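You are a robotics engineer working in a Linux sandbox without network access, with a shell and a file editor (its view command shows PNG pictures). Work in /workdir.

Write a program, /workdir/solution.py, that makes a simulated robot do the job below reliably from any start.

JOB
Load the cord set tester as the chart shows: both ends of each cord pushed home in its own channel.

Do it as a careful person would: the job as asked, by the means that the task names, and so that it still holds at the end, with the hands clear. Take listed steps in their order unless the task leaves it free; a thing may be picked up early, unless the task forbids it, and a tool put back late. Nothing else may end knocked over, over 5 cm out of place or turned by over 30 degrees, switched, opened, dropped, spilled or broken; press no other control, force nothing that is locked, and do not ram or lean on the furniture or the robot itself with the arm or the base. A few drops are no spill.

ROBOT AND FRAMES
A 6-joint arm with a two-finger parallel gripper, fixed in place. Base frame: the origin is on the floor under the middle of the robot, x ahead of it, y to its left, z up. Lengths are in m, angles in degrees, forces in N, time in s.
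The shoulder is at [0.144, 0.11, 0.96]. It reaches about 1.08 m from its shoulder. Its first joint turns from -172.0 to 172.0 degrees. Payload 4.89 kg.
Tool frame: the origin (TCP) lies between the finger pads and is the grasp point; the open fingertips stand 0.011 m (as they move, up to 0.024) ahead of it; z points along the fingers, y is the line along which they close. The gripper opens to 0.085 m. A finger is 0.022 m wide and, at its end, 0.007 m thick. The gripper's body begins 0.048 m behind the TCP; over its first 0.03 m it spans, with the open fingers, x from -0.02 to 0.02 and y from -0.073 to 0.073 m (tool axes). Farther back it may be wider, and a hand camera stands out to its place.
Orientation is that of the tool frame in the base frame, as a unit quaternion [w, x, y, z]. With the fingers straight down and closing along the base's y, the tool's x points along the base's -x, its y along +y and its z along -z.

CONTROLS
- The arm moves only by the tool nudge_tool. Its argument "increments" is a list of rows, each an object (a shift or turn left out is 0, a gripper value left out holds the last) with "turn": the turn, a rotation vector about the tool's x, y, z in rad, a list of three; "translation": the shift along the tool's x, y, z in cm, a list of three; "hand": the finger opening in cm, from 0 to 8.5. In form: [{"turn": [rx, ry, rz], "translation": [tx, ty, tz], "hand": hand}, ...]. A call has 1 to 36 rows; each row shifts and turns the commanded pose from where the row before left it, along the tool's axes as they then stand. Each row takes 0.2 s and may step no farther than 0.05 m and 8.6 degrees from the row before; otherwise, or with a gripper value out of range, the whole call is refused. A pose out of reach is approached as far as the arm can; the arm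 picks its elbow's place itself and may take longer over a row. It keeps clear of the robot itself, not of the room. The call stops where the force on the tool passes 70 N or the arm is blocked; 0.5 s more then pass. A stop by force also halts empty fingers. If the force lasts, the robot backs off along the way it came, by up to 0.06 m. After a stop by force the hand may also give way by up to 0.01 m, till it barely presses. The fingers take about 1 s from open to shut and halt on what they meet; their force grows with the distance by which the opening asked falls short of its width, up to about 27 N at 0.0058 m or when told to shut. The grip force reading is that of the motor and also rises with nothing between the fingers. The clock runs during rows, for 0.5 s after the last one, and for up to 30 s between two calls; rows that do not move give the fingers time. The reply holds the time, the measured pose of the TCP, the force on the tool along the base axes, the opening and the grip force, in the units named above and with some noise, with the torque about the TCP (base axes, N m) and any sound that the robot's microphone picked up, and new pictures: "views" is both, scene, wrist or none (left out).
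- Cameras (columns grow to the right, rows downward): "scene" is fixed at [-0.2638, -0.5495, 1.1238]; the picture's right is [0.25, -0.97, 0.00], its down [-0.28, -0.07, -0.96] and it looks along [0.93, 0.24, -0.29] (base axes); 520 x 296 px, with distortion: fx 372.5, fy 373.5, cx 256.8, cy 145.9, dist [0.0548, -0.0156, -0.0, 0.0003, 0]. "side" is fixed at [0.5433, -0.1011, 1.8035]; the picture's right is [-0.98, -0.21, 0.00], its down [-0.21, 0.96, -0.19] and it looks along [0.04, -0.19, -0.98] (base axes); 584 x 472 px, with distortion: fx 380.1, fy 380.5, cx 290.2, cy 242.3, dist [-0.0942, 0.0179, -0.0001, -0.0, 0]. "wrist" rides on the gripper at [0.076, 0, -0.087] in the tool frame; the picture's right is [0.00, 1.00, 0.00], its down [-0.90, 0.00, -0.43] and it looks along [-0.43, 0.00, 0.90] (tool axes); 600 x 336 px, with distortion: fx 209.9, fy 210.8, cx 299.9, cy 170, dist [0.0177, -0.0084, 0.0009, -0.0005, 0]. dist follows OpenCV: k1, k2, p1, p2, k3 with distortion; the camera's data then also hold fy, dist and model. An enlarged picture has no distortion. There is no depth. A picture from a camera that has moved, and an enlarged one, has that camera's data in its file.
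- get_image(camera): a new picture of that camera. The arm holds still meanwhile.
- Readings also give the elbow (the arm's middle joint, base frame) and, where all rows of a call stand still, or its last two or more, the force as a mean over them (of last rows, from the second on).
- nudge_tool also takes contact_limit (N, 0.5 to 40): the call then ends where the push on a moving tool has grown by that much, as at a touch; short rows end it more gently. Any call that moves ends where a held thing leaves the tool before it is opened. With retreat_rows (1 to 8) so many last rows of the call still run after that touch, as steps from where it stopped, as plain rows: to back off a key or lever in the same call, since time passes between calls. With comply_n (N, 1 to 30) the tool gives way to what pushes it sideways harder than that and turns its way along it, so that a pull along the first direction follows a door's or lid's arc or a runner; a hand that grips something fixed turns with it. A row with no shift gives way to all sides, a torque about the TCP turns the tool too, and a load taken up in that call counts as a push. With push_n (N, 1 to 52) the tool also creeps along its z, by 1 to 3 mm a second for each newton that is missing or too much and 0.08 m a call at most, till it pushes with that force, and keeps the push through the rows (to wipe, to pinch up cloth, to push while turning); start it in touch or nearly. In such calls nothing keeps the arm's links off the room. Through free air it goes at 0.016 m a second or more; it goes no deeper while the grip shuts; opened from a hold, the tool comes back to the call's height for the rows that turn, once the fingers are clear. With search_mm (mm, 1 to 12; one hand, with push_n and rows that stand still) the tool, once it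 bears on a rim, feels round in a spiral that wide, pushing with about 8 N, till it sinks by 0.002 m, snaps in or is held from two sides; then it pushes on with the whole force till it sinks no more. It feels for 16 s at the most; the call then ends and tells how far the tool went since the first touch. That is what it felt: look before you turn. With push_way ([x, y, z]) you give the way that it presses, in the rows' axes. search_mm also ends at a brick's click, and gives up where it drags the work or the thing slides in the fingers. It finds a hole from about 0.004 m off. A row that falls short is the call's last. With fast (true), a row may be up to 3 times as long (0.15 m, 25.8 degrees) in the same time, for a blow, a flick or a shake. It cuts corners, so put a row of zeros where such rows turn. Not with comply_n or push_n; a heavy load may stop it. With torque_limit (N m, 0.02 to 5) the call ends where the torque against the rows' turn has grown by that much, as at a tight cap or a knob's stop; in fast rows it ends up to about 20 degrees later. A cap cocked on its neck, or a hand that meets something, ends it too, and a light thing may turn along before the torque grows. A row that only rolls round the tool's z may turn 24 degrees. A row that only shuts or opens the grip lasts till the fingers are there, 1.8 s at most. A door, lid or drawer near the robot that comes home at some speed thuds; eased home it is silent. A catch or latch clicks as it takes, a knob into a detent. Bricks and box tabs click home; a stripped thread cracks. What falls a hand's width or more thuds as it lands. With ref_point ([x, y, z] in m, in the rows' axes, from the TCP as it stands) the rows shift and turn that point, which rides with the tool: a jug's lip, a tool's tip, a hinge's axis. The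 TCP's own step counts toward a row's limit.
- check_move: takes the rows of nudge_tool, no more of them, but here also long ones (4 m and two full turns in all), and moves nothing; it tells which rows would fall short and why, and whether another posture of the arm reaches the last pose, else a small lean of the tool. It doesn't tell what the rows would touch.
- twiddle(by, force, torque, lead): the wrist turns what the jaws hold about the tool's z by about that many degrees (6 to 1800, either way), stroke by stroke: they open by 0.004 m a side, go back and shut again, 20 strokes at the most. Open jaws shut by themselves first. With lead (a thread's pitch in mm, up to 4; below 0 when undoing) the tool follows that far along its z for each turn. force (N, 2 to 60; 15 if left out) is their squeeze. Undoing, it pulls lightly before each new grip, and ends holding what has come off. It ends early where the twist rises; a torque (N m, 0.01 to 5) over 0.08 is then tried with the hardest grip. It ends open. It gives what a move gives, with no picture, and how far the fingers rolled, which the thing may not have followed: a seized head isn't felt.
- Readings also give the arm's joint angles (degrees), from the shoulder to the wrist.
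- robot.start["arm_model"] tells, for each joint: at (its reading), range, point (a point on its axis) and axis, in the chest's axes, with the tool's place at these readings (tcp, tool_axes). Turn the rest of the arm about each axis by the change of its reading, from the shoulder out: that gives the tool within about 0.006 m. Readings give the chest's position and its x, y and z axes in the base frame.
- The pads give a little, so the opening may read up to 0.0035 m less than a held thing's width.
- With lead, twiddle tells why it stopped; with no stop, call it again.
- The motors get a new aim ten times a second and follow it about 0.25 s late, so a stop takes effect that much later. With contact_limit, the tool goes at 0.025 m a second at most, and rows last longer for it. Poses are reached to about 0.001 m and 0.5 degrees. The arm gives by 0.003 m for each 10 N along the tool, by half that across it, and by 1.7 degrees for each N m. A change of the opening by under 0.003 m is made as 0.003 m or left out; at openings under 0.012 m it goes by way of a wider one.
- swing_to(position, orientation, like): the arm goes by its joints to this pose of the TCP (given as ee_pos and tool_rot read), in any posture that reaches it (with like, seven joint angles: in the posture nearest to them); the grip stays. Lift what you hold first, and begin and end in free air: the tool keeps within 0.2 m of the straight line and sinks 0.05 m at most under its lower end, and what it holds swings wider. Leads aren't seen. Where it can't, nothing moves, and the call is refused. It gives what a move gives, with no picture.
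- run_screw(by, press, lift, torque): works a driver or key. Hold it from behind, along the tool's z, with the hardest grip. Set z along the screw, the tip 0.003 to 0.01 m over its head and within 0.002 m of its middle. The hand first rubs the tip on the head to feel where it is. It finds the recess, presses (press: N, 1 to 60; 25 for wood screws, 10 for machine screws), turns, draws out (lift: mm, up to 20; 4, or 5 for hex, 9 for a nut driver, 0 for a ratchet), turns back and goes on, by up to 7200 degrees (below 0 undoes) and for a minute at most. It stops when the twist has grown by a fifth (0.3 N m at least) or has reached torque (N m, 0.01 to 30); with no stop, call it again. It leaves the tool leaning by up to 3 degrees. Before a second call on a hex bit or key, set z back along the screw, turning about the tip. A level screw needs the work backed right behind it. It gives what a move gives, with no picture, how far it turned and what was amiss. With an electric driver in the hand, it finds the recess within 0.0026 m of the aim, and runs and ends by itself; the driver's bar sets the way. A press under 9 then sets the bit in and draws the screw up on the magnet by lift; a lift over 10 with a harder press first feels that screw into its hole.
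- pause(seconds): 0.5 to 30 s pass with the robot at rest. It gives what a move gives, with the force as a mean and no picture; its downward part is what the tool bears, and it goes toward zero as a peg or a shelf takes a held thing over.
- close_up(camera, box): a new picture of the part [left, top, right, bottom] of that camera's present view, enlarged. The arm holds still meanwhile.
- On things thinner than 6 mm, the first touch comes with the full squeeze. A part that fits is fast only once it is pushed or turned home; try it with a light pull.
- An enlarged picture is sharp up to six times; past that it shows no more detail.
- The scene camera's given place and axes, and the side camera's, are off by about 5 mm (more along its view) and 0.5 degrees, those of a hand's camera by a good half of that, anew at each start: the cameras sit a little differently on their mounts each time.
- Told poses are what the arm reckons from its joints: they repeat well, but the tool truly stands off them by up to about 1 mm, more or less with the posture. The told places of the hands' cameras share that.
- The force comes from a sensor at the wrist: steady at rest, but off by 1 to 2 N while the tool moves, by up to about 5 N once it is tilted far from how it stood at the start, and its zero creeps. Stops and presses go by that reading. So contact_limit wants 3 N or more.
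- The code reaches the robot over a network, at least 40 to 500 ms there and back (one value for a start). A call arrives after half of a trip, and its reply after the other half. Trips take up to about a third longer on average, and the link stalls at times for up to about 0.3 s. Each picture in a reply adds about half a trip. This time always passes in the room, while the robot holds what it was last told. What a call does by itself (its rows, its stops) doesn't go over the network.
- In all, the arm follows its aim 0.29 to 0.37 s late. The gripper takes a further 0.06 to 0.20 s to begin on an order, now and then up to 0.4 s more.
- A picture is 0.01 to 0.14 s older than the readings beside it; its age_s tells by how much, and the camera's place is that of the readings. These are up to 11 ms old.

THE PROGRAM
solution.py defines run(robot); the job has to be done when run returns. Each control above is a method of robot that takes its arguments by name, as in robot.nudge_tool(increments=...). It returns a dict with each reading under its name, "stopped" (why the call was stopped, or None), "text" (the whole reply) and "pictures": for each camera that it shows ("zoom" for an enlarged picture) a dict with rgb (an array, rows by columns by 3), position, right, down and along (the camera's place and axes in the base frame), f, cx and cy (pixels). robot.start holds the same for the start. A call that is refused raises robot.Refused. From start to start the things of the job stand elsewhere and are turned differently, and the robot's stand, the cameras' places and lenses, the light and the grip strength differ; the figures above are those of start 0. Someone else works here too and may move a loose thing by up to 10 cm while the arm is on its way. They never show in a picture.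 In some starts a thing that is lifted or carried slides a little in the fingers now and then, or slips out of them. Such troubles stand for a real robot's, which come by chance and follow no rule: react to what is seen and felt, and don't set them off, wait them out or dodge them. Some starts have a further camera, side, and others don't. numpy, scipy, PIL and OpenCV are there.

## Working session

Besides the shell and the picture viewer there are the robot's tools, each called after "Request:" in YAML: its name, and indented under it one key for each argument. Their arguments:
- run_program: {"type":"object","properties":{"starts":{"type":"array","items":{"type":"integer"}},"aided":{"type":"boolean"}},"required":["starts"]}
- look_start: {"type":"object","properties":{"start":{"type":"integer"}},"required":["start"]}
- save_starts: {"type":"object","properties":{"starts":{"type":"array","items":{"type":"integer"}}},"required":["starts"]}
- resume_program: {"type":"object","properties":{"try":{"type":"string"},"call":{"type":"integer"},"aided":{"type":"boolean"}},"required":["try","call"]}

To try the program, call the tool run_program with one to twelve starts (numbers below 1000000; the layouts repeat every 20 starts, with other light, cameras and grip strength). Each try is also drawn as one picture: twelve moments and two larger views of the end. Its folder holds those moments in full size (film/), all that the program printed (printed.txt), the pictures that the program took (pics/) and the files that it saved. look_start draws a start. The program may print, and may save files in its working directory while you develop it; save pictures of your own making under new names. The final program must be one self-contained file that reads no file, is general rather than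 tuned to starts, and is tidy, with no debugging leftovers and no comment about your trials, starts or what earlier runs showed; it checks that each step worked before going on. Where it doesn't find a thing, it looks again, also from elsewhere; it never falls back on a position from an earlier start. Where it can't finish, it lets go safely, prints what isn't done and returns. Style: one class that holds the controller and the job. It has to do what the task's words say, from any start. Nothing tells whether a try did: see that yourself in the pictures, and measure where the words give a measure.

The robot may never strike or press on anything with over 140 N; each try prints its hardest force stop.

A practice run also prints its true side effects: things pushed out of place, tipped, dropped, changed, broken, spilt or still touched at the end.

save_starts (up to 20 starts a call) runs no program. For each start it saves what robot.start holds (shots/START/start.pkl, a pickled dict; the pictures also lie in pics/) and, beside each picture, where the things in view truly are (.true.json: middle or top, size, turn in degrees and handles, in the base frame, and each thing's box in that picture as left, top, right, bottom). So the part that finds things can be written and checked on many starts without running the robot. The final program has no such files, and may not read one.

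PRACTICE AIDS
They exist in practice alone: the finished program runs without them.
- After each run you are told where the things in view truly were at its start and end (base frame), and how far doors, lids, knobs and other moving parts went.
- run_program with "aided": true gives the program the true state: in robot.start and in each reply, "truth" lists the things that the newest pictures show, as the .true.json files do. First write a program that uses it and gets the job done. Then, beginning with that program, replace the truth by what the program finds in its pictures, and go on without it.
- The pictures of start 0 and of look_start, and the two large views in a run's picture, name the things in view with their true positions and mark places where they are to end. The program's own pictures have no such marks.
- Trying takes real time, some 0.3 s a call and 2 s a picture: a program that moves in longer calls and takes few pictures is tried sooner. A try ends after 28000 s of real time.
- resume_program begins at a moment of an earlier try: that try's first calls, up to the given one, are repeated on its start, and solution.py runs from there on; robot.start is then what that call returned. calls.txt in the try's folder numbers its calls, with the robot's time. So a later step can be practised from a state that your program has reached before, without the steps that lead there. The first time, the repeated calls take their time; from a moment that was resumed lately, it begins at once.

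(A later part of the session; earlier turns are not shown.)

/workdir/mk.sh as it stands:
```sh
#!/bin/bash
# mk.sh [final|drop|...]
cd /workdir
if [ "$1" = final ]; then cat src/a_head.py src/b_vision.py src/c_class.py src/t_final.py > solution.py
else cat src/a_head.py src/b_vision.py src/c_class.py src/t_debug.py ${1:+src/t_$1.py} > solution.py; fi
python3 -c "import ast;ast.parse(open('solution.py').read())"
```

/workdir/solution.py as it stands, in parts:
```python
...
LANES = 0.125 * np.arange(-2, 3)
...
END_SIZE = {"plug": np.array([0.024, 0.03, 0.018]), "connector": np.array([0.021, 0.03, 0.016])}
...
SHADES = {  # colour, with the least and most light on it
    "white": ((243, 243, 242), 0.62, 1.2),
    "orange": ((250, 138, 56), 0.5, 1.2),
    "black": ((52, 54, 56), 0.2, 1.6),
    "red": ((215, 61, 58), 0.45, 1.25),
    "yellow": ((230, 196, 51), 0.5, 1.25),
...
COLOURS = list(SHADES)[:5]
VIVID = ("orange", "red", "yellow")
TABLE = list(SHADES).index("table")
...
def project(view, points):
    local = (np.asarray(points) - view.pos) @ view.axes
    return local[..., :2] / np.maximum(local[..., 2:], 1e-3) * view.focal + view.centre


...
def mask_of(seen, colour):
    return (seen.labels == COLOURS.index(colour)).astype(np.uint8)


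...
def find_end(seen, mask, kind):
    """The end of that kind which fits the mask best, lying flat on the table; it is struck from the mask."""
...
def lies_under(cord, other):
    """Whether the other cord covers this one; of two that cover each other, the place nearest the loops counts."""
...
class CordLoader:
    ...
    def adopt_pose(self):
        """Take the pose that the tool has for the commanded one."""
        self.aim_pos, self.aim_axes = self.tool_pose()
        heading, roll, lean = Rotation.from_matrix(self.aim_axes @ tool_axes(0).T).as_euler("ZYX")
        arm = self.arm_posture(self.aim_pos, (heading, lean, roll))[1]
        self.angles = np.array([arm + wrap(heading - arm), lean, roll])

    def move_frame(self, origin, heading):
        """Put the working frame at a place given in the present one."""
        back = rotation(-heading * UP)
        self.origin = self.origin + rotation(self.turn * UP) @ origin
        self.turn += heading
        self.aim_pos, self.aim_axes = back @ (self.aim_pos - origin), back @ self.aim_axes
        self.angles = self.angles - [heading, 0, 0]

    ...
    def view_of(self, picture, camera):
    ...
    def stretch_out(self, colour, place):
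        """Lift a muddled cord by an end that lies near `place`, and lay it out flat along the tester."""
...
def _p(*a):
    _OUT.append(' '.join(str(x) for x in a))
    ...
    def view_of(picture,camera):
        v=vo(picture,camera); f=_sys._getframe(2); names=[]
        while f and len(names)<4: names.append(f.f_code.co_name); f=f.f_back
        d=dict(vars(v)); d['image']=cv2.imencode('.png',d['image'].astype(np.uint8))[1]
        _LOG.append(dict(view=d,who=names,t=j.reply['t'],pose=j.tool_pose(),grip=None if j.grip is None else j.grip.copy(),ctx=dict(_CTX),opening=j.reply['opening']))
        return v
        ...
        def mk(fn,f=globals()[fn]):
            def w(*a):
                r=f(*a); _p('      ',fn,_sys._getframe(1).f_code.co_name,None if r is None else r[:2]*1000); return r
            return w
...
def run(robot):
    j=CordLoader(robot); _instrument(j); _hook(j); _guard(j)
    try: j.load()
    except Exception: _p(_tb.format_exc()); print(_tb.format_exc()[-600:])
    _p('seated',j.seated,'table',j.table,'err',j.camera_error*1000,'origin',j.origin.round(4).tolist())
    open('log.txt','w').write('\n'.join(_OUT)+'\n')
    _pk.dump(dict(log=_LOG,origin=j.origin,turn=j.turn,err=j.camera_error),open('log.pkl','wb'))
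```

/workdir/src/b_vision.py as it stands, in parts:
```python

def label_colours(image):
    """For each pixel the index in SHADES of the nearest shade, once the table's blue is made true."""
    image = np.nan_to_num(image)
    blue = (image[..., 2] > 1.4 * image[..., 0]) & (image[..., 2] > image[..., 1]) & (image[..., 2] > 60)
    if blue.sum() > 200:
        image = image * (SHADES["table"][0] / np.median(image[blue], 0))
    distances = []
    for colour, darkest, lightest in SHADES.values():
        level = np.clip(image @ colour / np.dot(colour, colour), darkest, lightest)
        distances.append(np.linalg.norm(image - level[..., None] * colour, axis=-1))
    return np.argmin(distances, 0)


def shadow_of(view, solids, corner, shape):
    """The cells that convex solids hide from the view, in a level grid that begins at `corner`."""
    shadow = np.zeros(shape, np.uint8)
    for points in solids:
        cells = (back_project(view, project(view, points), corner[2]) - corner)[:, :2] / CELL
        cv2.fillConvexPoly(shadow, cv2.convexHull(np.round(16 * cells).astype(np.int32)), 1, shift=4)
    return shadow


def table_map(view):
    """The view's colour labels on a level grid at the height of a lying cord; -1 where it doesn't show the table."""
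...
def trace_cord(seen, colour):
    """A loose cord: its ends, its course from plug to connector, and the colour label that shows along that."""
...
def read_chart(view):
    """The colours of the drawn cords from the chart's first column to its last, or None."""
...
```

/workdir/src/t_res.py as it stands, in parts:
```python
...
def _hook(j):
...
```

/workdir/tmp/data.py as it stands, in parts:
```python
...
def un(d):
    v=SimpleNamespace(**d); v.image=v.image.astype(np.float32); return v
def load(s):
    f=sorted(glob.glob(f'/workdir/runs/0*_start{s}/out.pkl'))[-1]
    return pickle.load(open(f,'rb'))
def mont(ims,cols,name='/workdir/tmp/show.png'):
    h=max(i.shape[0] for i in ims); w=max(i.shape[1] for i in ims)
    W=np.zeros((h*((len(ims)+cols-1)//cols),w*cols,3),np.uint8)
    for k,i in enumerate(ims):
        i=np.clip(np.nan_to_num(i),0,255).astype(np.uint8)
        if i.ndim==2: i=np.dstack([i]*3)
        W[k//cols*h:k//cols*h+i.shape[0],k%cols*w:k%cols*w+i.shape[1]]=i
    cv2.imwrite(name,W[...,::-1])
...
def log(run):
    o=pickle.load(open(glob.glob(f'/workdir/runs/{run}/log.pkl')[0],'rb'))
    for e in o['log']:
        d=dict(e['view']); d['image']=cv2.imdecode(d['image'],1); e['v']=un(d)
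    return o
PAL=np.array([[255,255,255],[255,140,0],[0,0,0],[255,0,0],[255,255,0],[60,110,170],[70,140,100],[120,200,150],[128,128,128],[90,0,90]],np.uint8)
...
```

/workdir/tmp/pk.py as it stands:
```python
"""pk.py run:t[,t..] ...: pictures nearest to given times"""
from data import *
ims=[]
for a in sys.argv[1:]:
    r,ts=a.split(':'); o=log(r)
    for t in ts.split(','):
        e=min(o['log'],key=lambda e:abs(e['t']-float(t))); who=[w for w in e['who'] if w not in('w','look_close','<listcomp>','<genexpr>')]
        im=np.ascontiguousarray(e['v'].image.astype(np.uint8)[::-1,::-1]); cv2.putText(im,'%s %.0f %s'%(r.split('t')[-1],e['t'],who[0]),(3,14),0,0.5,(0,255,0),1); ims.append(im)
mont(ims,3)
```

View /workdir/tmp/show.png

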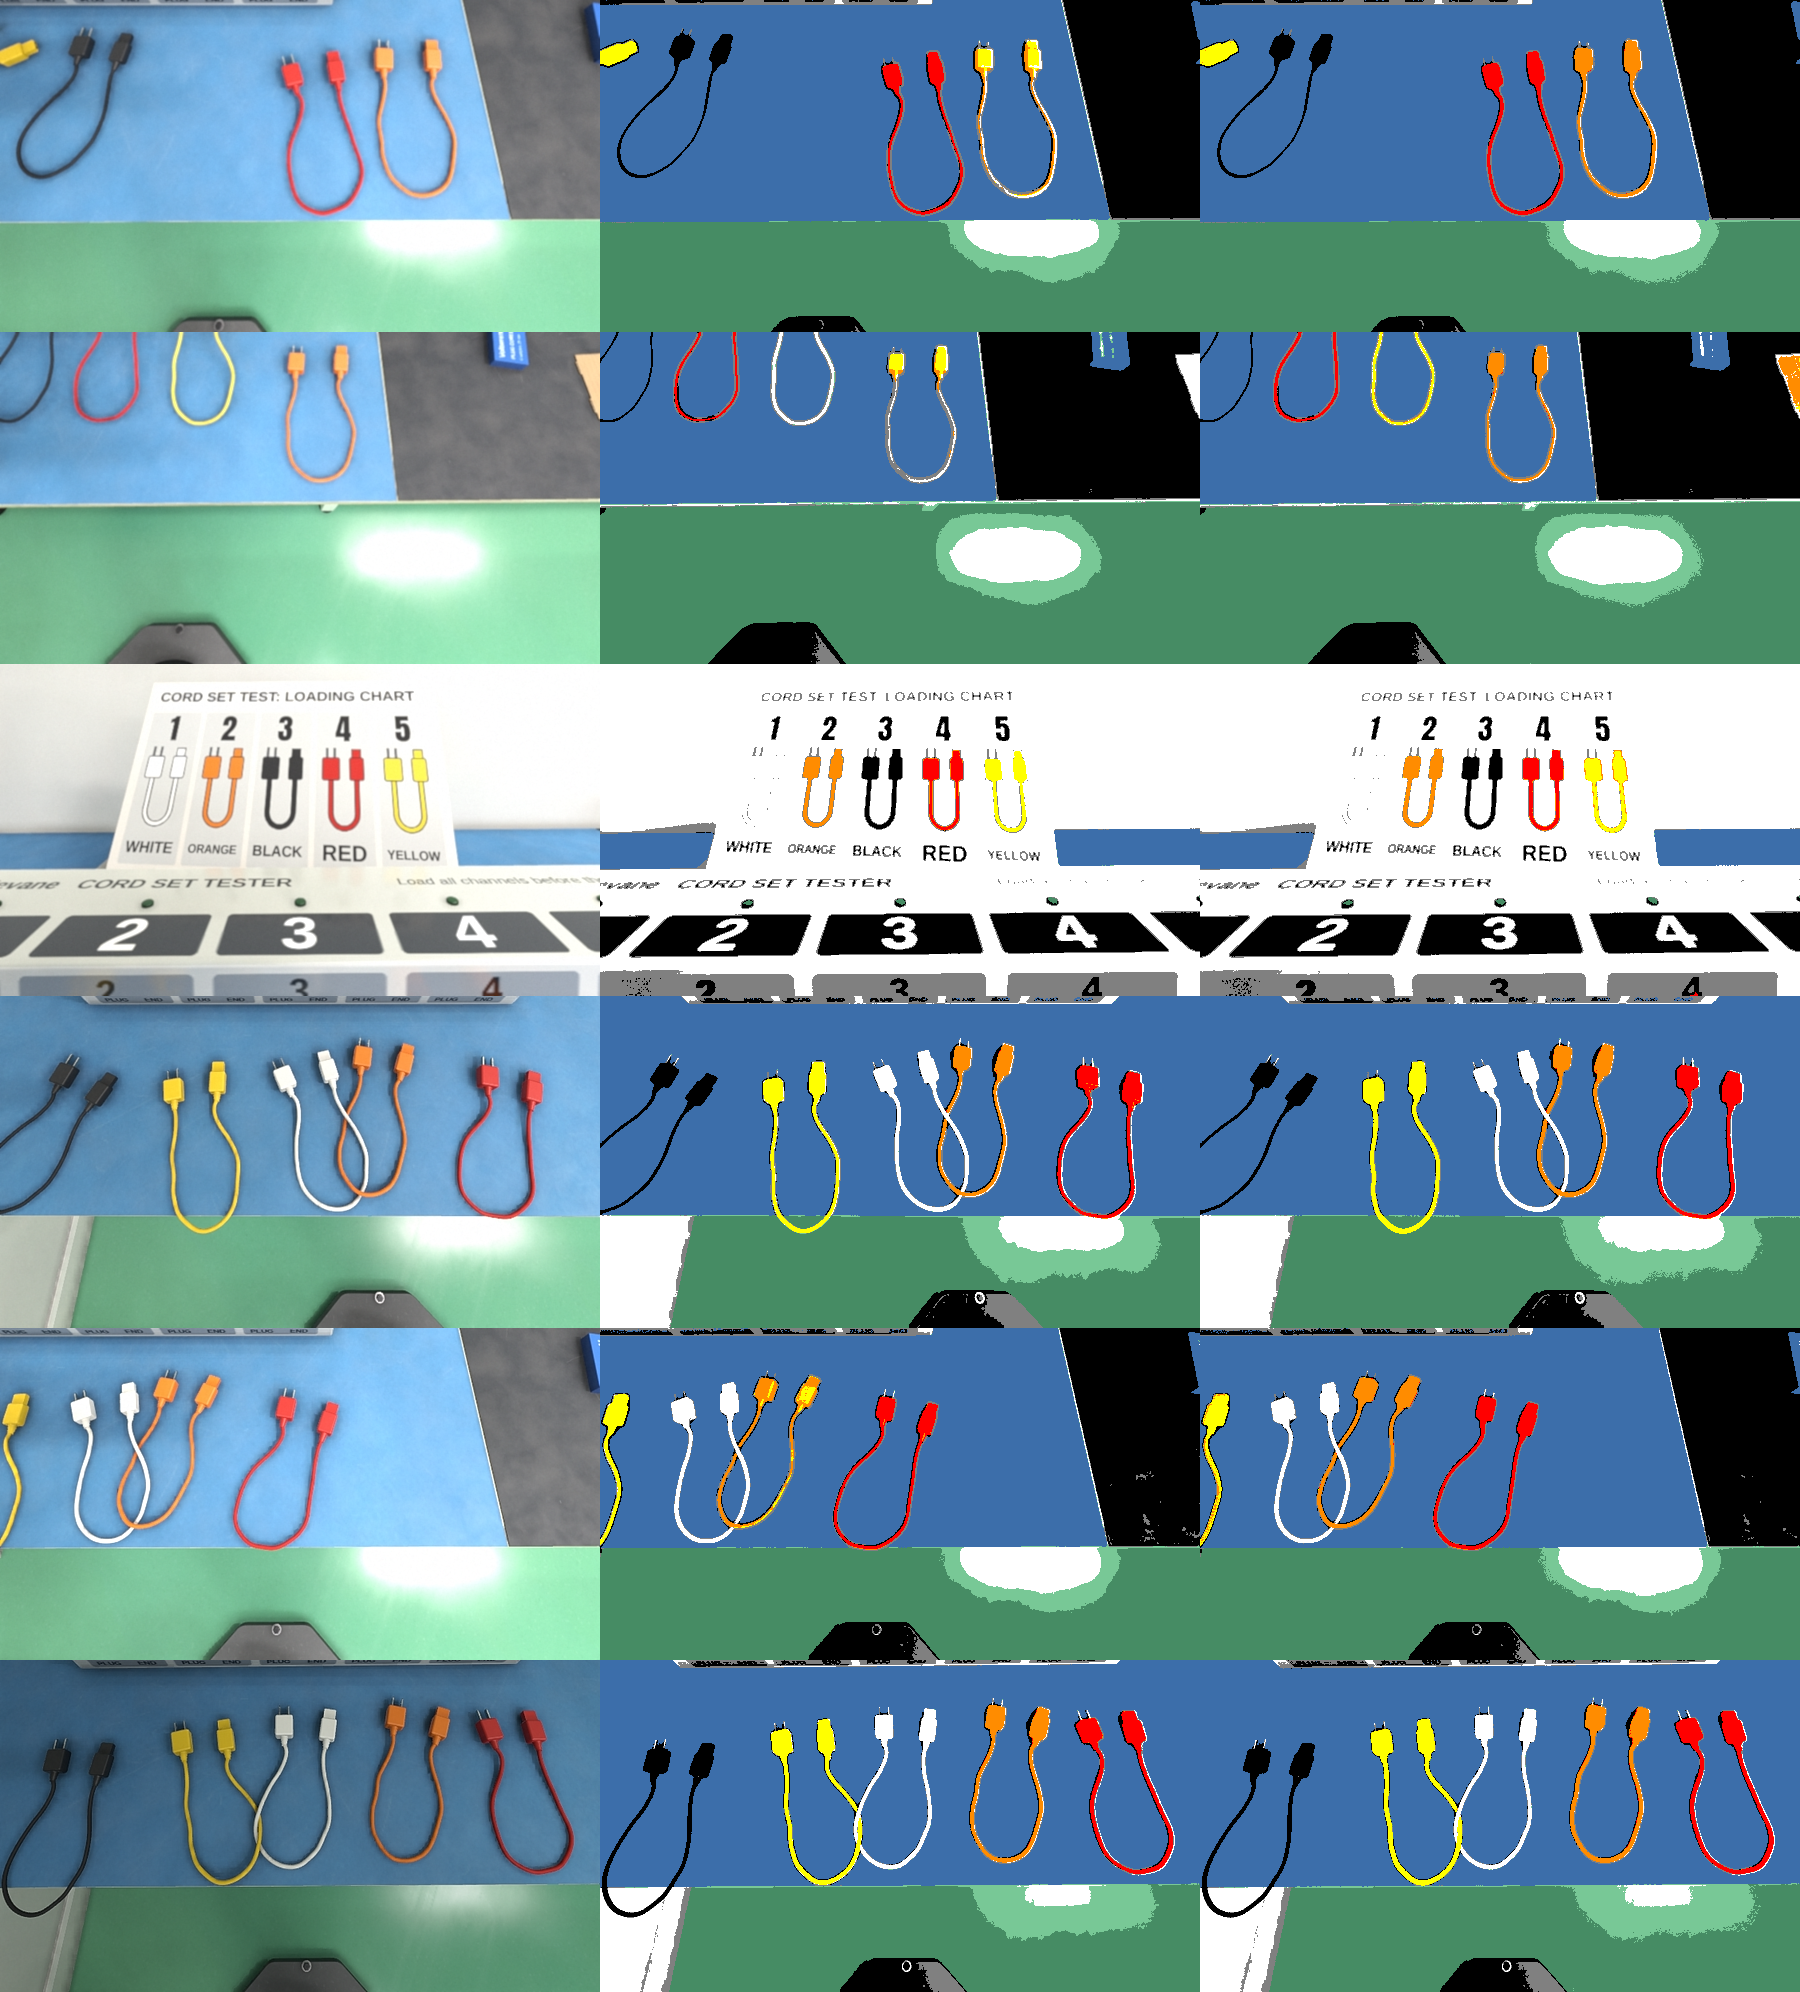

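```bash
cd /workdir; cp -r src src_v3; python3 - <<'E'
p='src/b_vision.py'; s=open(p).read()
a=s.index('def label_colours'); b=s.index('def shadow_of')
s=s[:a]+'''def palette(gain):
    """Pairs of a shade's index and a way that it may look: dimmer or brighter, paler, or cut off by glare."""
    for label, (name, (colour, darkest, lightest)) in enumerate(SHADES.items()):
        for pale in (0, 0.15, 0.3) if name in VIVID else [0]:
            tint = (1 - pale) * np.array(colour) + pale * np.dot(colour, [0.299, 0.587, 0.114])
            for level in np.linspace(darkest, lightest, 24):
                yield label, np.minimum(level * tint, 255 / gain) if label <= TABLE else level * tint


def label_colours(image):
    """For each pixel the index in SHADES of the nearest shade, once the table's blue is made true."""
    image = np.nan_to_num(image)
    blue = (image[..., 2] > 1.4 * image[..., 0]) & (image[..., 2] > image[..., 1]) & (image[..., 2] > 60)
    gain = np.maximum(np.median(image[blue], 0), 1) / SHADES["table"][0] if blue.sum() > 200 else np.ones(3)
    labels, looks = map(np.array, zip(*palette(gain)))
    codes, places = np.unique((image.astype(int) // 4 @ [4096, 64, 1]).ravel(), return_inverse=True)
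    colours = 4 * np.column_stack(np.unravel_index(codes, (64, 64, 64))) + 1.5
    return labels[cKDTree(looks).query(colours / gain)[1]][places].reshape(image.shape[:2])


'''+s[b:]
open(p,'w').write(s)
E
./mk.sh; cd tmp; cat > c6.py <<'E'
from data import *
import solution as S, old_sol as O
from multiprocessing import Pool
cv2.setNumThreads(1)
def chart(d):
    o=log(d.split('/')[-2]); out=[]
    for e in o['log']:
        if 'consult_chart' in e['who']:
            v=e['v']; im=v.image.copy()
            for k in (1,0.6,0.8,1.15,1.3):
                v.image=np.clip(im*k,0,255); out.append((k,d.split('/')[-2],O.read_chart(v),S.read_chart(v)))
    return out
def trace(x):
    r,t,vd,ref=x; d=dict(vd); d['image']=cv2.imdecode(d['image'],1); m=S.table_map(un(d)); out=[]
    for c in S.COLOURS:
        cord=S.trace_cord(m,c)
        if bool(cord)!=(c in ref): out.append((r,round(t),c,bool(cord)))
        elif cord:
            p=np.array([S.project(m.view,en.middle+[0,0,.008]) for en in cord.ends.values()]); q=ref[c][0].reshape(2,-1,2).mean(1)
            if np.abs(p-q).max()>2.5: out.append((r,round(t),c,np.abs(p-q).max().round(1)))
    return out
if __name__=='__main__':
    with Pool(2) as p:
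        C=sum(p.map(chart,sorted(glob.glob('/workdir/runs/0*/log.pkl'))[8:],1),[])
        for k in (1,0.6,0.8,1.15,1.3):
            for n,i in(('old',2),('new',3)):
                x=[c[i] for c in C if c[0]==k]; print(k,n,len(x),'right',sum(y==S.COLOURS for y in x),'none',sum(y is None for y in x))
        for x in p.map(trace,pickle.load(open('c3.pkl','rb')),2):
            if x: print(x)
E
time OMP_NUM_THREADS=1 OPENBLAS_NUM_THREADS=1 python3 c6.py
```

```text
1 old 52 right 49 none 3
1 new 52 right 49 none 3
0.6 old 52 right 49 none 3
0.6 new 52 right 49 none 3
0.8 old 52 right 49 none 3
0.8 new 52 right 49 none 3
1.15 old 52 right 44 none 8
1.15 new 52 right 49 none 3
1.3 old 52 right 30 none 22
1.3 new 52 right 47 none 5
[('013_start20', 28, 'white', True)]
[('016_start104', 38, 'red', True)]
[('016_start107', 79, 'orange', True)]
[('016_start114', 70, 'white', False)]
[('023_start211', 29, 'white', False)]
[('023_start211', 74, 'orange', True)]
[('023_start218', 33, 'white', True)]
[('023_start219', 42, 'orange', np.float64(43.8))]
real	4m28.866s
user	8m22.442s
sys	0m22.260s
```

```bash
cd /workdir/tmp; cat > c7.py <<'E'
from data import *
import solution as S, old_sol as O
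for d in sorted(glob.glob('/workdir/runs/0*/log.txt'))[8:]:
    s=open(d).read()
    o=log(d.split('/')[-2]); es=[e for e in o['log'] if 'consult_chart' in e['who']]
    if any(S.read_chart(e['v']) is None for e in es): print(d,len(es))
ims=[]
for r,t,c in(('016_start114',70,'white'),('023_start211',29,'white'),('023_start219',42,'orange')):
    v=min(log(r)['log'],key=lambda e:abs(e['t']-t))['v']; ims.append(v.image[::-1,::-1])
    for M in(O,S):
        m=M.table_map(v); cord=M.trace_cord(m,c); im=PAL[M.label_colours(v.image)].copy()
        rest=M.mask_of(m,c); print(r,[(e and (e.kind,e.middle.round(3),round(float(e.score),2))) for e in (M.find_end(m,rest,k) for k in('connector','plug'))], cord and cord.run[-1])
        if cord:
            for p in M.project(v,cord.course): cv2.circle(im,tuple(p.round().astype(int).tolist()),1,(255,0,255),-1)
        ims.append(im[::-1,::-1])
mont(ims,3)
E
python3 c7.py
```

```text
/workdir/runs/012_start18/log.txt 4
016_start114 [('connector', array([-0.004, -0.069,  0.008]), 0.93), ('plug', array([-0.063, -0.056,  0.009]), 0.89)] 0.3450491217454016
016_start114 [('connector', array([-0.004, -0.069,  0.008]), 0.93), ('plug', array([-0.063, -0.056,  0.009]), 0.89)] None
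023_start211 [('connector', array([-0.093, -0.324,  0.008]), 0.65), ('plug', array([-0.02 , -0.125,  0.009]), 0.77)] 0.2798073676933622
023_start211 [('connector', array([-0.058, -0.306,  0.008]), 0.64), ('plug', array([-0.02 , -0.125,  0.009]), 0.77)] None
023_start219 [('connector', array([ 0.09 , -0.069,  0.008]), 0.74), ('plug', array([ 0.151, -0.065,  0.009]), 0.68)] 0.3971709809582709
023_start219 [('connector', array([ 0.149, -0.066,  0.008]), 0.89), ('plug', array([ 0.09 , -0.068,  0.009]), 0.9)] 0.34471084786908757
```

View /workdir/tmp/show.png

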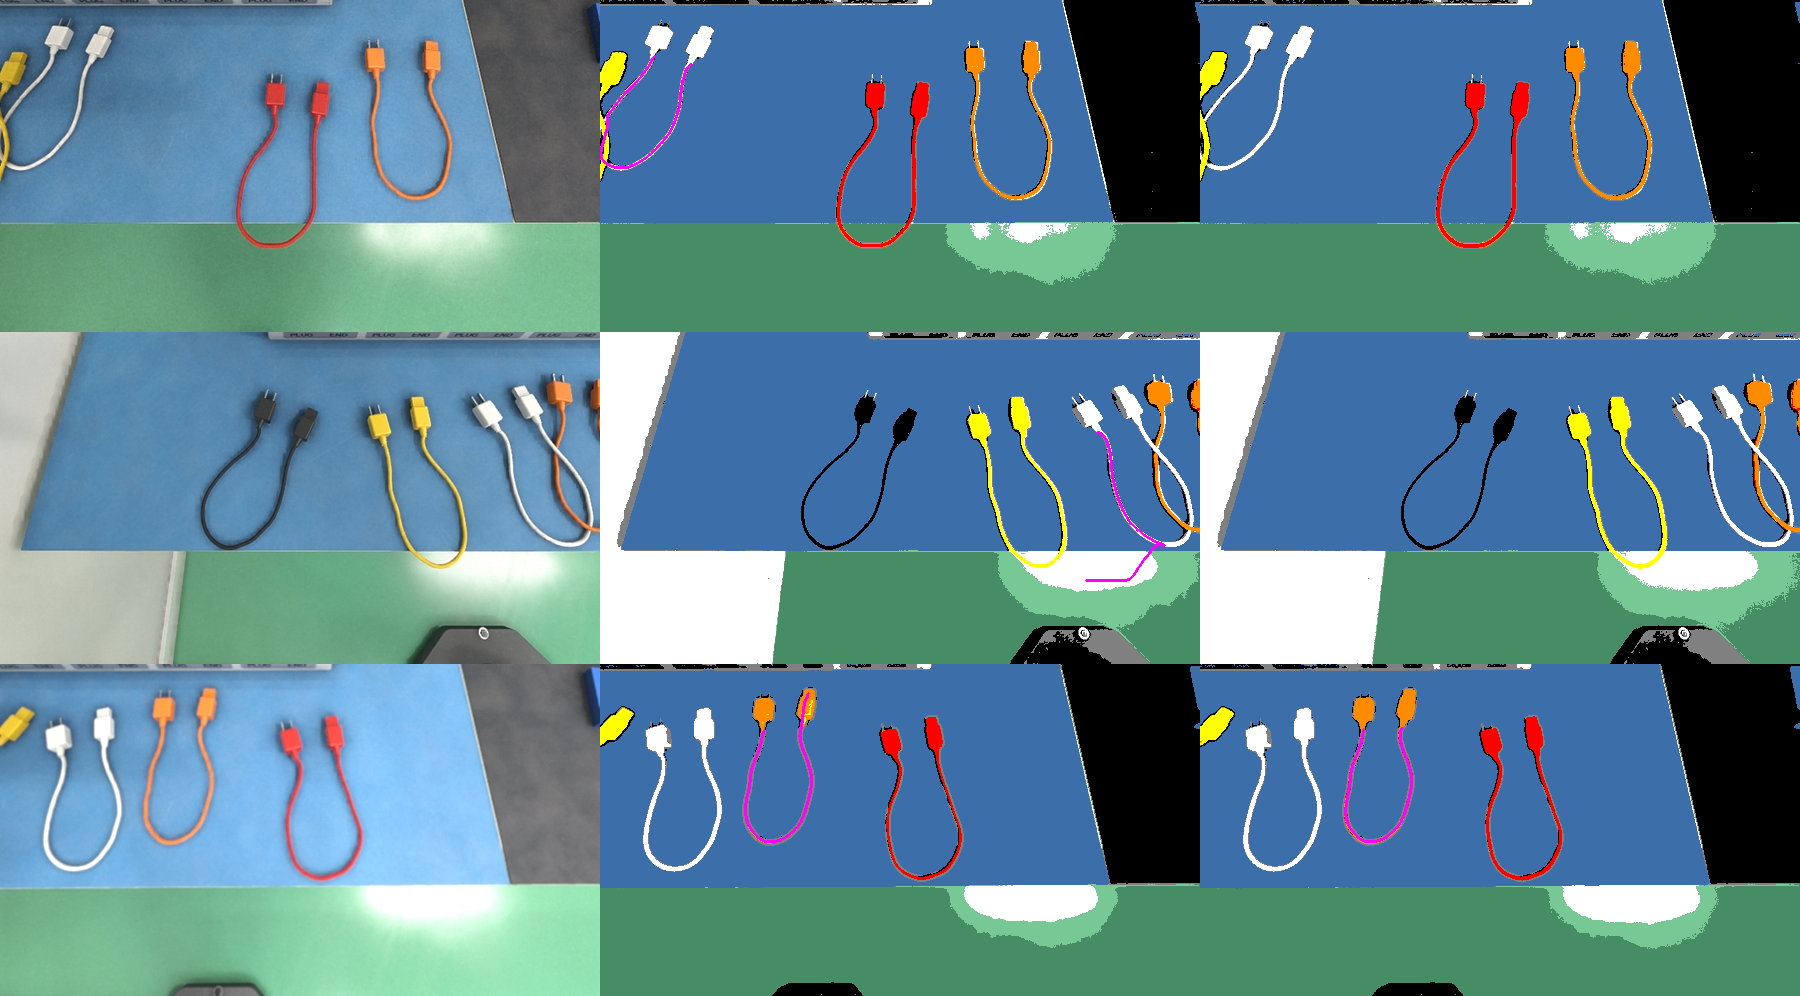

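```bash
cd /workdir/tmp; grep -v _shift ../runs/023_start211/log.txt | sed -n '/^t284/,/^t396/p' | cut -c1-200; awk '$2>352 && $2<392' ../runs/023_start211/calls.txt | tr '\n' ';'; python3 - <<'E'
import glob,re,numpy as np
L=dict(white=-250,orange=-125,black=0,red=125,yellow=250); o={'plug':[],'connector':[]}
for d in glob.glob('/workdir/runs/0[12]*/log.txt'):
    for l in open(d):
        m=re.search(r"find_in_lane \['(\w+)'\] -> (\w+) \[\s*(\S+)\s+(\S+)",l)
        if m: o[m.group(2)].append((float(m.group(3))-L[m.group(1)],float(m.group(4))))
for k,v in o.items(): print(k,len(v),np.percentile(np.array(v),[0,1,5,50,95,99,100],axis=0).T.round())
E
python3 pk.py 023_start219:888,902 023_start211:319,329,346,358,362,390,393
```

```text
t284 survey  -> [['orange', 'black', 'red'], ['orange', 'black', 'red']] 
t284 next_move  -> ['orange', -0.125] 
t296 take_loop  -> 1.5708 open 4.0
t316 carry ['orange', -0.125] -> True 
t319 find_in_lane ['orange'] -> None 
t322 inspect ['orange', 'plug'] -> inf 
t325 inspect ['orange', 'connector'] -> inf 
t325 unplug ['orange'] -> None 
t333 survey  -> [['orange', 'black', 'red'], ['orange', 'black', 'red']] 
t333 next_move  -> ['orange', -0.125] 
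t339 take_loop  -> None open 24.4
t339 carry ['orange', -0.1] -> False 
t348 survey  -> [['orange', 'black', 'red'], ['orange', 'black', 'red']] 
t348 next_move  -> ['orange', -0.125] 
t355 take_loop  -> None open 24.4
t355 carry ['orange', -0.1] -> False 
t364 survey  -> [['orange', 'black', 'red'], ['orange', 'black', 'red']] 
     t386 stop:  heard: thud F [ 0.6 -0.2 -0.8] open 0.0445 y -151.0
Traceback (most recent call last):
  File "solution.py", line 1190, in work
    try: w()
         ~^^
  File "solution.py", line 1115, in work
    self.advance()
    ~~~~~~~~~~~~^^
  File "solution.py", line 1086, in advance
    self.stretch_out(self.stretched, places[self.stretched])
    ~~~~~~~~~~~~~~~~^^^^^^^^^^^^^^^^^^^^^^^^^^^^^^^^^^^^^^^^
  File "solution.py", line 1175, in w
    r=m(*a,**k); _p('t%.0f'%j.reply['t'],name,fmt(a[:2]) if name not in('next_move','survey','take_loop','shortfall') else '','->',fmt(r),'open %.1f'%(j.reply['opening']*1000) if name.startswith('take
  File "solution.py", line 912, in stretch_out
    self.go(self.aim_pos - 0.04 * self.aim_axes[:, 2], step=0.015)
    ~~~~~~~^^^^^^^^^^^^^^^^^^^^^^^^^^^^^^^^^^^^^^^^^^^^^^^^^^^^^^^
  File "solution.py", line 694, in go
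    return self.follow(self.line((self.aim_pos, self.angles), target, step, eased), **options)
           ~~~~~~~~~~~^^^^^^^^^^^^^^^^^^^^^^^^^^^^^^^^^^^^^^^^^^^^^^^^^^^^^^^^^^^^^^^^^^^^^^^^
  File "solution.py", line 670, in follow
    self.reply = self.robot.nudge_tool(increments=rows[first:first + 36], **options)
                 ~~~~~~~~~~~~~~~~~~~~~^^^^^^^^^^^^^^^^^^^^^^^^^^^^^^^^^^^^^^^^^^^^^^
  File "solution.py", line 1157, in nudge_tool
    r=nt(**k)
Refused: row 1 steps farther than a row can; nothing moved

t396 survey  -> [['orange', 'black', 'red'], ['orange', 'black', 'red']] 
189 355.0 s nudge_tool;190 355.0 s close_up;191 359.4 s nudge_tool;192 359.5 s close_up;193 362.0 s nudge_tool;194 362.1 s close_up;195 364.3 s nudge_tool;196 364.4 s close_up;197 370.1 s nudge_tool;198 370.1 s close_up;199 372.6 s nudge_tool;200 376.1 s nudge_tool;201 377.6 s nudge_tool;202 384.3 s nudge_tool;203 385.1 s nudge_tool;204 386.4 s nudge_tool;205 387.5 s nudge_tool;206 388.4 s nudge_tool;207 389.3 s nudge_tool;208 391.5 s nudge_tool;209 391.6 s close_up;plug 278 [[-101.  -64.  -51.  -38.  -28.   -9.    4.]
 [-166. -140. -106.  -96.  -76.  -74.  -52.]]
connector 307 [[ -16.   21.   27.   44.   60.   76.   82.]
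 [-150. -130. -103.  -89.  -74.  -68.  -58.]]
```

View /workdir/tmp/show.png

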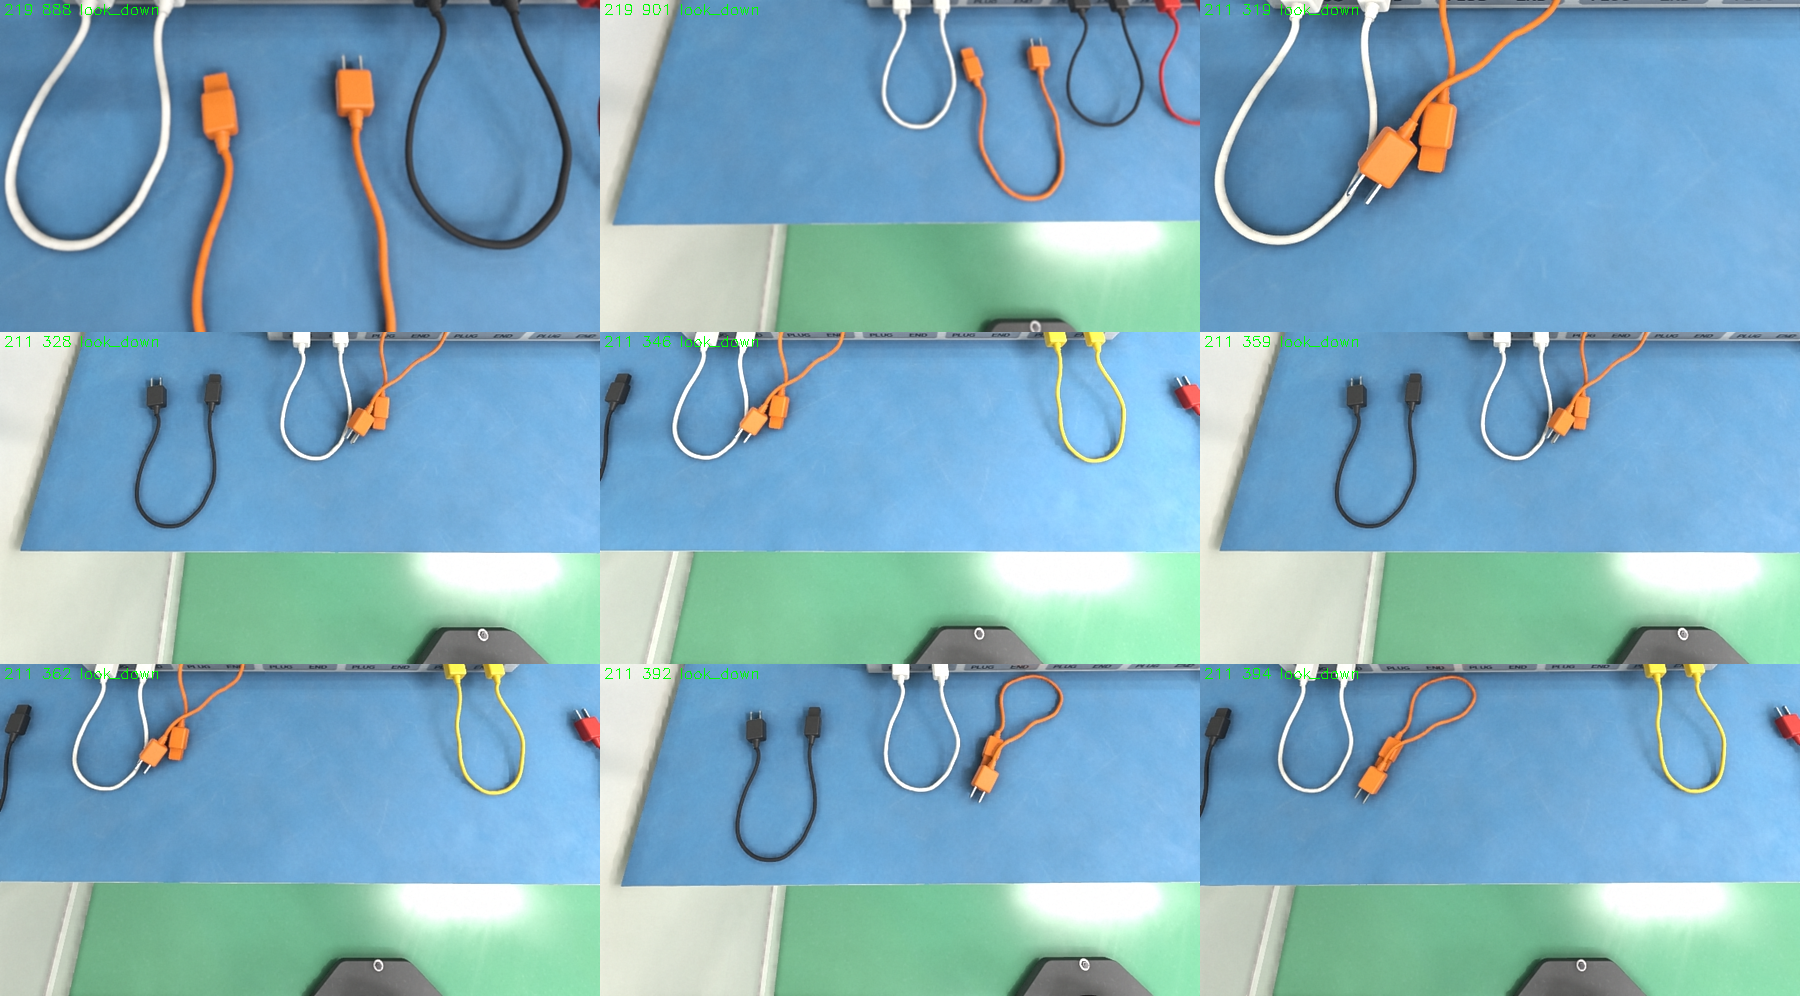

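```bash
cd /workdir; cat src/t_res.py; tail -1 runs/023_start211/log.txt; tail -1 runs/023_start219/log.txt; head -3 runs/023_start211/calls.txt; python3 -c "
import pickle
for s in (211,219):
    o=pickle.load(open(f'runs/023_start{s}/log.pkl','rb')); print(o['origin'].tolist(),o['turn'],o['err'].tolist())"
```

```text
_run=run
def run(robot):
    class R:
        def __getattr__(s,k): return getattr(robot,k)
    r=R(); st=dict(robot.pause(seconds=0.5)); st['pictures']=dict(wrist=robot.get_image(camera='wrist')['pictures']['wrist'])
    st['arm_model']={'at': [-38.82, -17.15, 0.0, 119.48, 102.38, 89.98, -38.78], 'range': [[-170.0, 170.0], [-95.0, 112.0], [0.0, 0.0], [2.0, 164.0], [-66.0, 273.0], [-170.0, 170.0], [-175.0, 175.0]], 'point': [[0.06, 0.0, 0.0], [0.1465, 0.1075, 0.0], [0.1465, 0.1075, 0.0], [-0.0333, 0.084, 0.4061], [0.2651, -0.156, 0.3224], [0.3447, -0.0571, 0.3224], [0.4227, -0.1198, 0.2225]], 'axis': [[0.0, 0.0, 1.0], [0.6268, 0.7792, 0.0], [0.0, 0.0, 0.0], [0.6268, 0.7792, 0.0], [-0.6268, -0.7792, 0.0], [-0.7792, 0.6268, -0.001], [0.001, -0.0003, -1.0]], 'slides': [False, False, False, False, False, False, False], 'tcp': [0.4229, -0.1198, 0.0805], 'tool_axes': [[-1.0, 0.0006, -0.001], [0.0006, 1.0, -0.0003], [0.001, -0.0003, -1.0]]}
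    r.start=st
    _run(r)
def _hook(j):
    j.move_frame(np.array([0.5127699187963394, -0.4978731431710789, 0.7400113686270885])-j.origin,-2.3564265129719537); j.adopt_pose(); j.camera_error=np.array([-0.001416936447958506, -0.000687347917737406, 0.00244152045038879, 0.0013209820438508752, -0.008239771126016945, 0.009736773427114688])
    def work():
        for n in range(2):
            cords,places=j.survey(['yellow'])
            f=j.follow
            def follow(poses,*a,**k):
                mine=_sys._getframe(1).f_code.co_name=='stretch_out'
                if mine: _p('t%.0f'%j.reply['t'],'   stretch grip',j.reply['opening'])
                r=f(poses,*a,**k)
                if mine: _p('force',j.reply['force'],j.tool_pose()[0]*1000); j.view_of(j.robot.close_up(camera='scene',box=[180,100,440,248])['pictures']['zoom'],'scene')
                return r
            j.follow=follow
            j.stretch_out('yellow',places['yellow']); j.follow=f
        j.survey(['yellow'])
    j.work=work
seated {'white': {'connector', 'plug'}, 'orange': {'connector', 'plug'}, 'black': {'connector', 'plug'}, 'red': {'connector', 'plug'}, 'yellow': {'connector', 'plug'}} table namespace(left=np.float64(-0.6157482039572213), right=np.float64(0.5276340761283158), front=np.float64(-0.29429644113774867)) err [ 2.2  2.1 -8.4  2.7  0.3  3.3] origin [0.6546, -0.3563, 0.74]
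seated {'white': {'plug', 'connector'}, 'orange': {'plug', 'connector'}, 'black': {'plug', 'connector'}, 'red': {'plug', 'connector'}, 'yellow': {'plug', 'connector'}} table namespace(left=np.float64(-0.6158617750493051), right=np.float64(0.5267363043976225), front=np.float64(-0.29474157301423437)) err [-3.   1.   2.   4.6 -2.5  7.1] origin [0.5829, -0.4978, 0.74]
1 2.9 s nudge_tool
2 2.9 s get_image
3 5.0 s nudge_tool
[0.6545777659586114, -0.35633286242126966, 0.7399710257200927] -2.3565082348576807 [0.0021909791569192784, 0.0021153425695858044, -0.008405776484520648, 0.0027356717404421853, 0.0002584643538072557, 0.003289848467303731]
[0.582907521110643, -0.49778295705571735, 0.7399545891875094] -2.35663859170501 [-0.0029800312198814535, 0.001020005824745159, 0.0020196022807906842, 0.004550718062381078, -0.002477959842124112, 0.007145271418817106]
```

```bash
cd /workdir; cat > tmp/mkres.py <<'E'
"""mkres.py run seated(comma list) < body : builds solution.py for resume_program; body is the text of work()"""
import sys,pickle,re,os,textwrap
o=pickle.load(open(f'/workdir/runs/{sys.argv[1]}/log.pkl','rb'))
head=open('/workdir/src/t_res.py').read().split('def _hook')[0]
body=sys.stdin.read()
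s=head+f'''def _hook(j):
    j.move_frame(np.array({o['origin'].tolist()})-j.origin,{float(o['turn'])}); j.adopt_pose(); j.camera_error=np.array({o['err'].tolist()})
    j.lanes=dict(zip(COLOURS,LANES)); j.table=SimpleNamespace(left=-0.616,right=0.527,front=-0.295)
    for c in {sys.argv[2].split(',') if sys.argv[2] else []}: j.seated[c]=set(END_SIZE)
    def shot(): j.view_of(j.robot.get_image(camera='wrist')['pictures']['wrist'],'wrist')
'''+textwrap.indent(body,'    ')
open('/workdir/src/t_r.py','w').write(s); os.system('/workdir/mk.sh r')
E
python3 tmp/mkres.py 023_start211 white,yellow <<'E'
nt=j.robot.nudge_tool
def nudge(**k):
    r=nt(**k); _p(len(k['increments']),r['text'][:420].replace('\n',' | '),r['joint angles']); return r
j.robot.nudge_tool=nudge
def work():
    j.stretch_out('orange',np.array([-0.14,-0.11,0]))
j.work=work
j.load=work
E
cp solution.py /tmp/a.py; sed -n '/def stretch_out/,/self.rise()/p' solution.py | wc -l
```

```text
30
```

Request:
resume_program:
  try: "023_start211"
  call: 196

```text
start 211: the program ran to its end; ended at 387 s after 11 calls; force stops 0; side effects: none; picture: runs/024_start211/film.png
truly, at the start (base frame, m): white cord middle [0.472, -0.227, 0.744]; white plug middle [0.584, -0.255, 0.749], turned -112.0 degrees; white connector middle [0.548, -0.307, 0.749], turned -121.0 degrees; orange cord middle [0.444, -0.281, 0.745]; orange plug middle [0.527, -0.356, 0.749], turned -146.0 degrees; orange connector middle [0.48, -0.391, 0.748], turned -155.0 degrees; black cord middle [0.74, 0.051, 0.744]; black plug middle [0.804, -0.042, 0.749], turned -153.0 degrees; black connector middle [0.747, -0.062, 0.748], turned -161.0 degrees; red cord middle [0.313, -0.37, 0.744]; red plug middle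 [0.386, -0.456, 0.749], turned -146.0 degrees; red connector middle [0.331, -0.481, 0.748], turned -154.0 degrees; yellow cord middle [0.571, -0.101, 0.744]; yellow plug middle [0.678, -0.136, 0.749], turned -125.0 degrees; yellow connector middle [0.645, -0.186, 0.748], turned -133.0 degrees
truly, at the end (base frame, m): white cord middle [0.749, -0.094, 0.761]; white plug middle [0.841, -0.151, 0.78], turned -135.0 degrees; white connector middle [0.801, -0.19, 0.78], turned -134.0 degrees; orange cord middle [0.688, -0.236, 0.747]; orange plug middle [0.658, -0.113, 0.753], turned 19.0 degrees; orange connector middle [0.682, -0.155, 0.748], turned 26.0 degrees; black cord middle [0.823, 0.097, 0.744]; black plug middle [0.928, 0.053, 0.749], turned -126.0 degrees; black connector middle [0.876, -0.007, 0.748], turned -135.0 degrees; red cord middle [0.191, -0.531, 0.744]; red plug middle [0.297, -0.58, 0.749], turned -125.0 degrees; red connector middle [0.238, -0.636, 0.748], turned -136.0 degrees; yellow cord middle [0.388, -0.454, 0.761]; yellow plug middle [0.488, -0.505, 0.78], turned -135.0 degrees; yellow connector middle [0.448, -0.544, 0.78], turned -135.0 degrees
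udge_tool(increments=rows[first:first + 36], **options)
                 ~~~~~~~~~~~~~~~~~~~~~^^^^^^^^^^^^^^^^^^^^^^^^^^^^^^^^^^^^^^^^^^^^^^
  File "solution.py", line 1223, in nudge
    r=nt(**k); _p(len(k['increments']),r['text'][:420].replace('\n',' | '),r['joint angles']); return r
  File "solution.py", line 1164, in nudge_tool
    r=nt(**k)
           ~~~~~~~~~~~~^^
Refused: row 1 steps farther than a row can; nothing moved
```

```bash
cd /workdir; cut -c1-560 runs/024_start211/log.txt | sed -n 4,8p
```

```text
1 t: 377.2 | ee_pos: [0.7013, -0.1209, 0.7726] | tool_rot: [0.002, 0.611, 0.792, -0.004] | force: [-2.4, -0.4, 8.9] | mean force: [-2.32, -0.07, 7.19] | torque: [-0.07, 0.12, -0.04] | opening: 0.0293 | grasp_force: 29.5 | joint angles: [-22.3, 38.3, 0.0, 97.0, 135.5, 90.5, 53.0] | elbow: [0.307, -0.0939, 1.293] | joints allow a turn about the tool's z of: [120.0, -220.0] | chest position: [-0.0, 0.0001, 0.9599] | chest axes: [[1.0, 0.0, 0.000 [-22.3, 38.3, 0.0, 97.0, 135.5, 90.5, 53.0]
36 t: 384.7 | ee_pos: [0.7122, -0.0829, 1.1051] | tool_rot: [-0.329, 0.233, 0.911, 0.085] | force: [-0.6, -0.8, -1.0] | torque: [0.13, -0.01, -0.09] | opening: 0.0293 | grasp_force: 30.1 | joint angles: [-20.9, 60.6, 0.0, 1.1, 22.1, 84.9, 6.0] | elbow: [0.4081, -0.1261, 1.1692] | out of reach, approached as far as the arm can: row 30 (row 30: joint 3 at its end (1 is at the shoulder); short by 0.011 m and 6.0 degrees) | joints allow a turn [-20.9, 60.6, 0.0, 1.1, 22.1, 84.9, 6.0]
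32 t: 385.5 | ee_pos: [0.7121, -0.0829, 1.105] | tool_rot: [-0.33, 0.229, 0.912, 0.084] | force: [-0.9, -0.6, -0.9] | torque: [0.1, -0.06, -0.09] | opening: 0.0293 | grasp_force: 29.7 | joint angles: [-20.8, 60.6, 0.0, 1.1, 22.2, 85.2, 5.7] | elbow: [0.4078, -0.1251, 1.1691] | out of reach, approached as far as the arm can: row 1 (row 1: joint 3 at its end (1 is at the shoulder); short by 0.01 m and 5.0 degrees) | joints allow a turn about [-20.8, 60.6, 0.0, 1.1, 22.2, 85.2, 5.7]
     t387 stop:  heard: thud F [ 0.9 -0.2 -0.7] open 0.0445 y 0.0
1 t: 386.8 | ee_pos: [0.7121, -0.0829, 1.105] | tool_rot: [-0.33, 0.229, 0.912, 0.084] | force: [-0.8, -0.5, -0.7] | mean force: [-0.87, -0.4, -0.74] | torque: [0.1, -0.05, -0.08] | opening: 0.0445 | grasp_force: 0.1 | joint angles: [-20.8, 60.6, 0.0, 1.1, 22.2, 85.2, 5.7] | elbow: [0.4078, -0.1251, 1.1691] | joints allow a turn about the tool's z of: [170.0, -180.0] | chest position: [0.0002, 0.0001, 0.9599] | chest axes: [[1.0, 0.0, 0.0], [ [-20.8, 60.6, 0.0, 1.1, 22.2, 85.2, 5.7]
```

```bash
cd /workdir; ls runs/023_start211/film | tr '\n' ' '; awk '$2>283 && $2<320' runs/023_start211/calls.txt | tr '\n' ';'; cd tmp; python3 - <<'E'
from data import *
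import solution as S
o=log('023_start211')
for e in o['log']:
    if 274<e['t']<297: print(round(e['t']),e['who'],e['pose'][0].round(3))
E
python3 pk.py 023_start211:279,282,290
```

```text
00_0s.png 01_44s.png 02_69s.png 03_106s.png 04_136s.png 05_190s.png 06_240s.png 07_339s.png 08_427s.png 09_593s.png 10_694s.png 11_801s.png 152 283.6 s nudge_tool;153 283.6 s close_up;154 289.0 s nudge_tool;155 289.1 s close_up;156 290.4 s nudge_tool;157 294.1 s nudge_tool;158 295.5 s nudge_tool;159 303.4 s nudge_tool;160 306.7 s nudge_tool;161 309.2 s nudge_tool;162 312.6 s nudge_tool;163 313.9 s nudge_tool;164 315.5 s nudge_tool;165 319.0 s nudge_tool;166 319.1 s close_up;275 ['seat_gap', 'plug_end', 'plug_in', 'move_cord'] [-0.221 -0.02   0.06 ]
279 ['look_down', 'survey', 'w', 'advance'] [-0.279 -0.21   0.39 ]
281 ['look_down', 'survey', 'w', 'advance'] [ 0.    -0.211  0.39 ]
284 ['look_down', 'survey', 'w', 'advance'] [ 0.281 -0.211  0.39 ]
289 ['take_loop', 'w', 'carry', 'w'] [ 0.004 -0.171  0.13 ]
```

View /workdir/tmp/show.png

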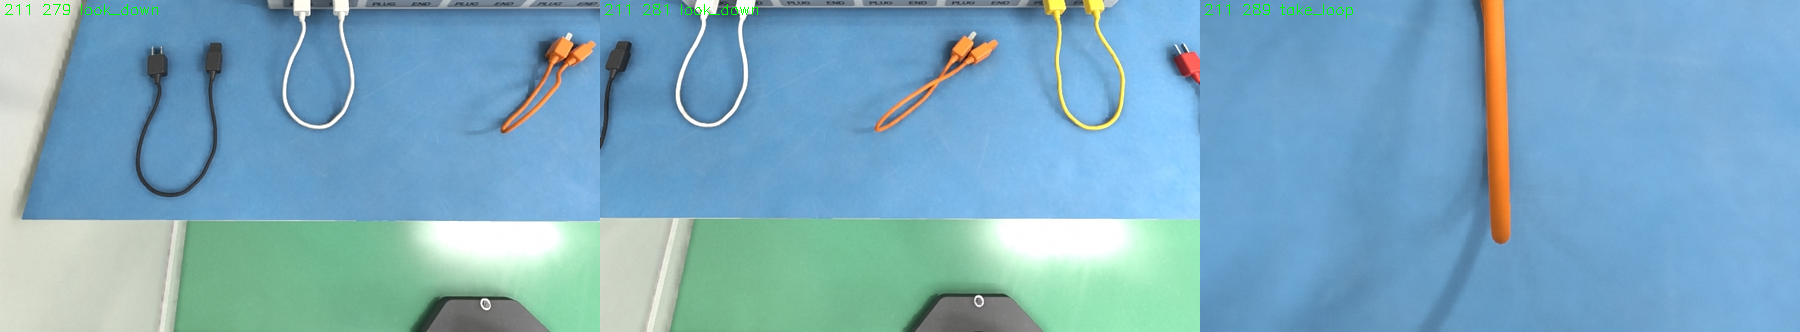

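```bash
cd /workdir; ./mk.sh; cd tmp; cat > u1.py <<'E'
from data import *
import solution as S, old_sol as O
o=log('023_start211'); ims=[]
for e in o['log']:
    if (25<e['t']<204) and 'survey' in e['who'] and abs(e['v'].pos[0])<0.1:
        for M in (O,S):
            m=M.table_map(e['v']); w,r=M.trace_cord(m,'white'),M.trace_cord(m,'orange')
            print(round(e['t']),M.__name__,w and r and ('white under',M.lies_under(w,r),'orange under',M.lies_under(r,w)))
        c=S.project(e['v'],r.course[len(r.course)//2]).astype(int); sl=(slice(max(c[1]-20,0),c[1]+110),slice(c[0]-50,c[0]+70))
        ims+=[cv2.resize(x[sl][::-1,::-1],None,fx=3,fy=3,interpolation=0) for x in (e['v'].image,PAL[S.label_colours(e['v'].image)])]
mont(ims[-4:],4)
E
python3 u1.py
```

```text
31 old_sol ('white under', np.True_, 'orange under', np.False_)
31 solution ('white under', np.True_, 'orange under', np.False_)
72 old_sol ('white under', np.True_, 'orange under', np.False_)
72 solution ('white under', np.True_, 'orange under', np.False_)
110 old_sol ('white under', np.True_, 'orange under', np.False_)
110 solution ('white under', np.True_, 'orange under', np.False_)
196 old_sol None
196 solution ('white under', np.True_, 'orange under', np.False_)
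```

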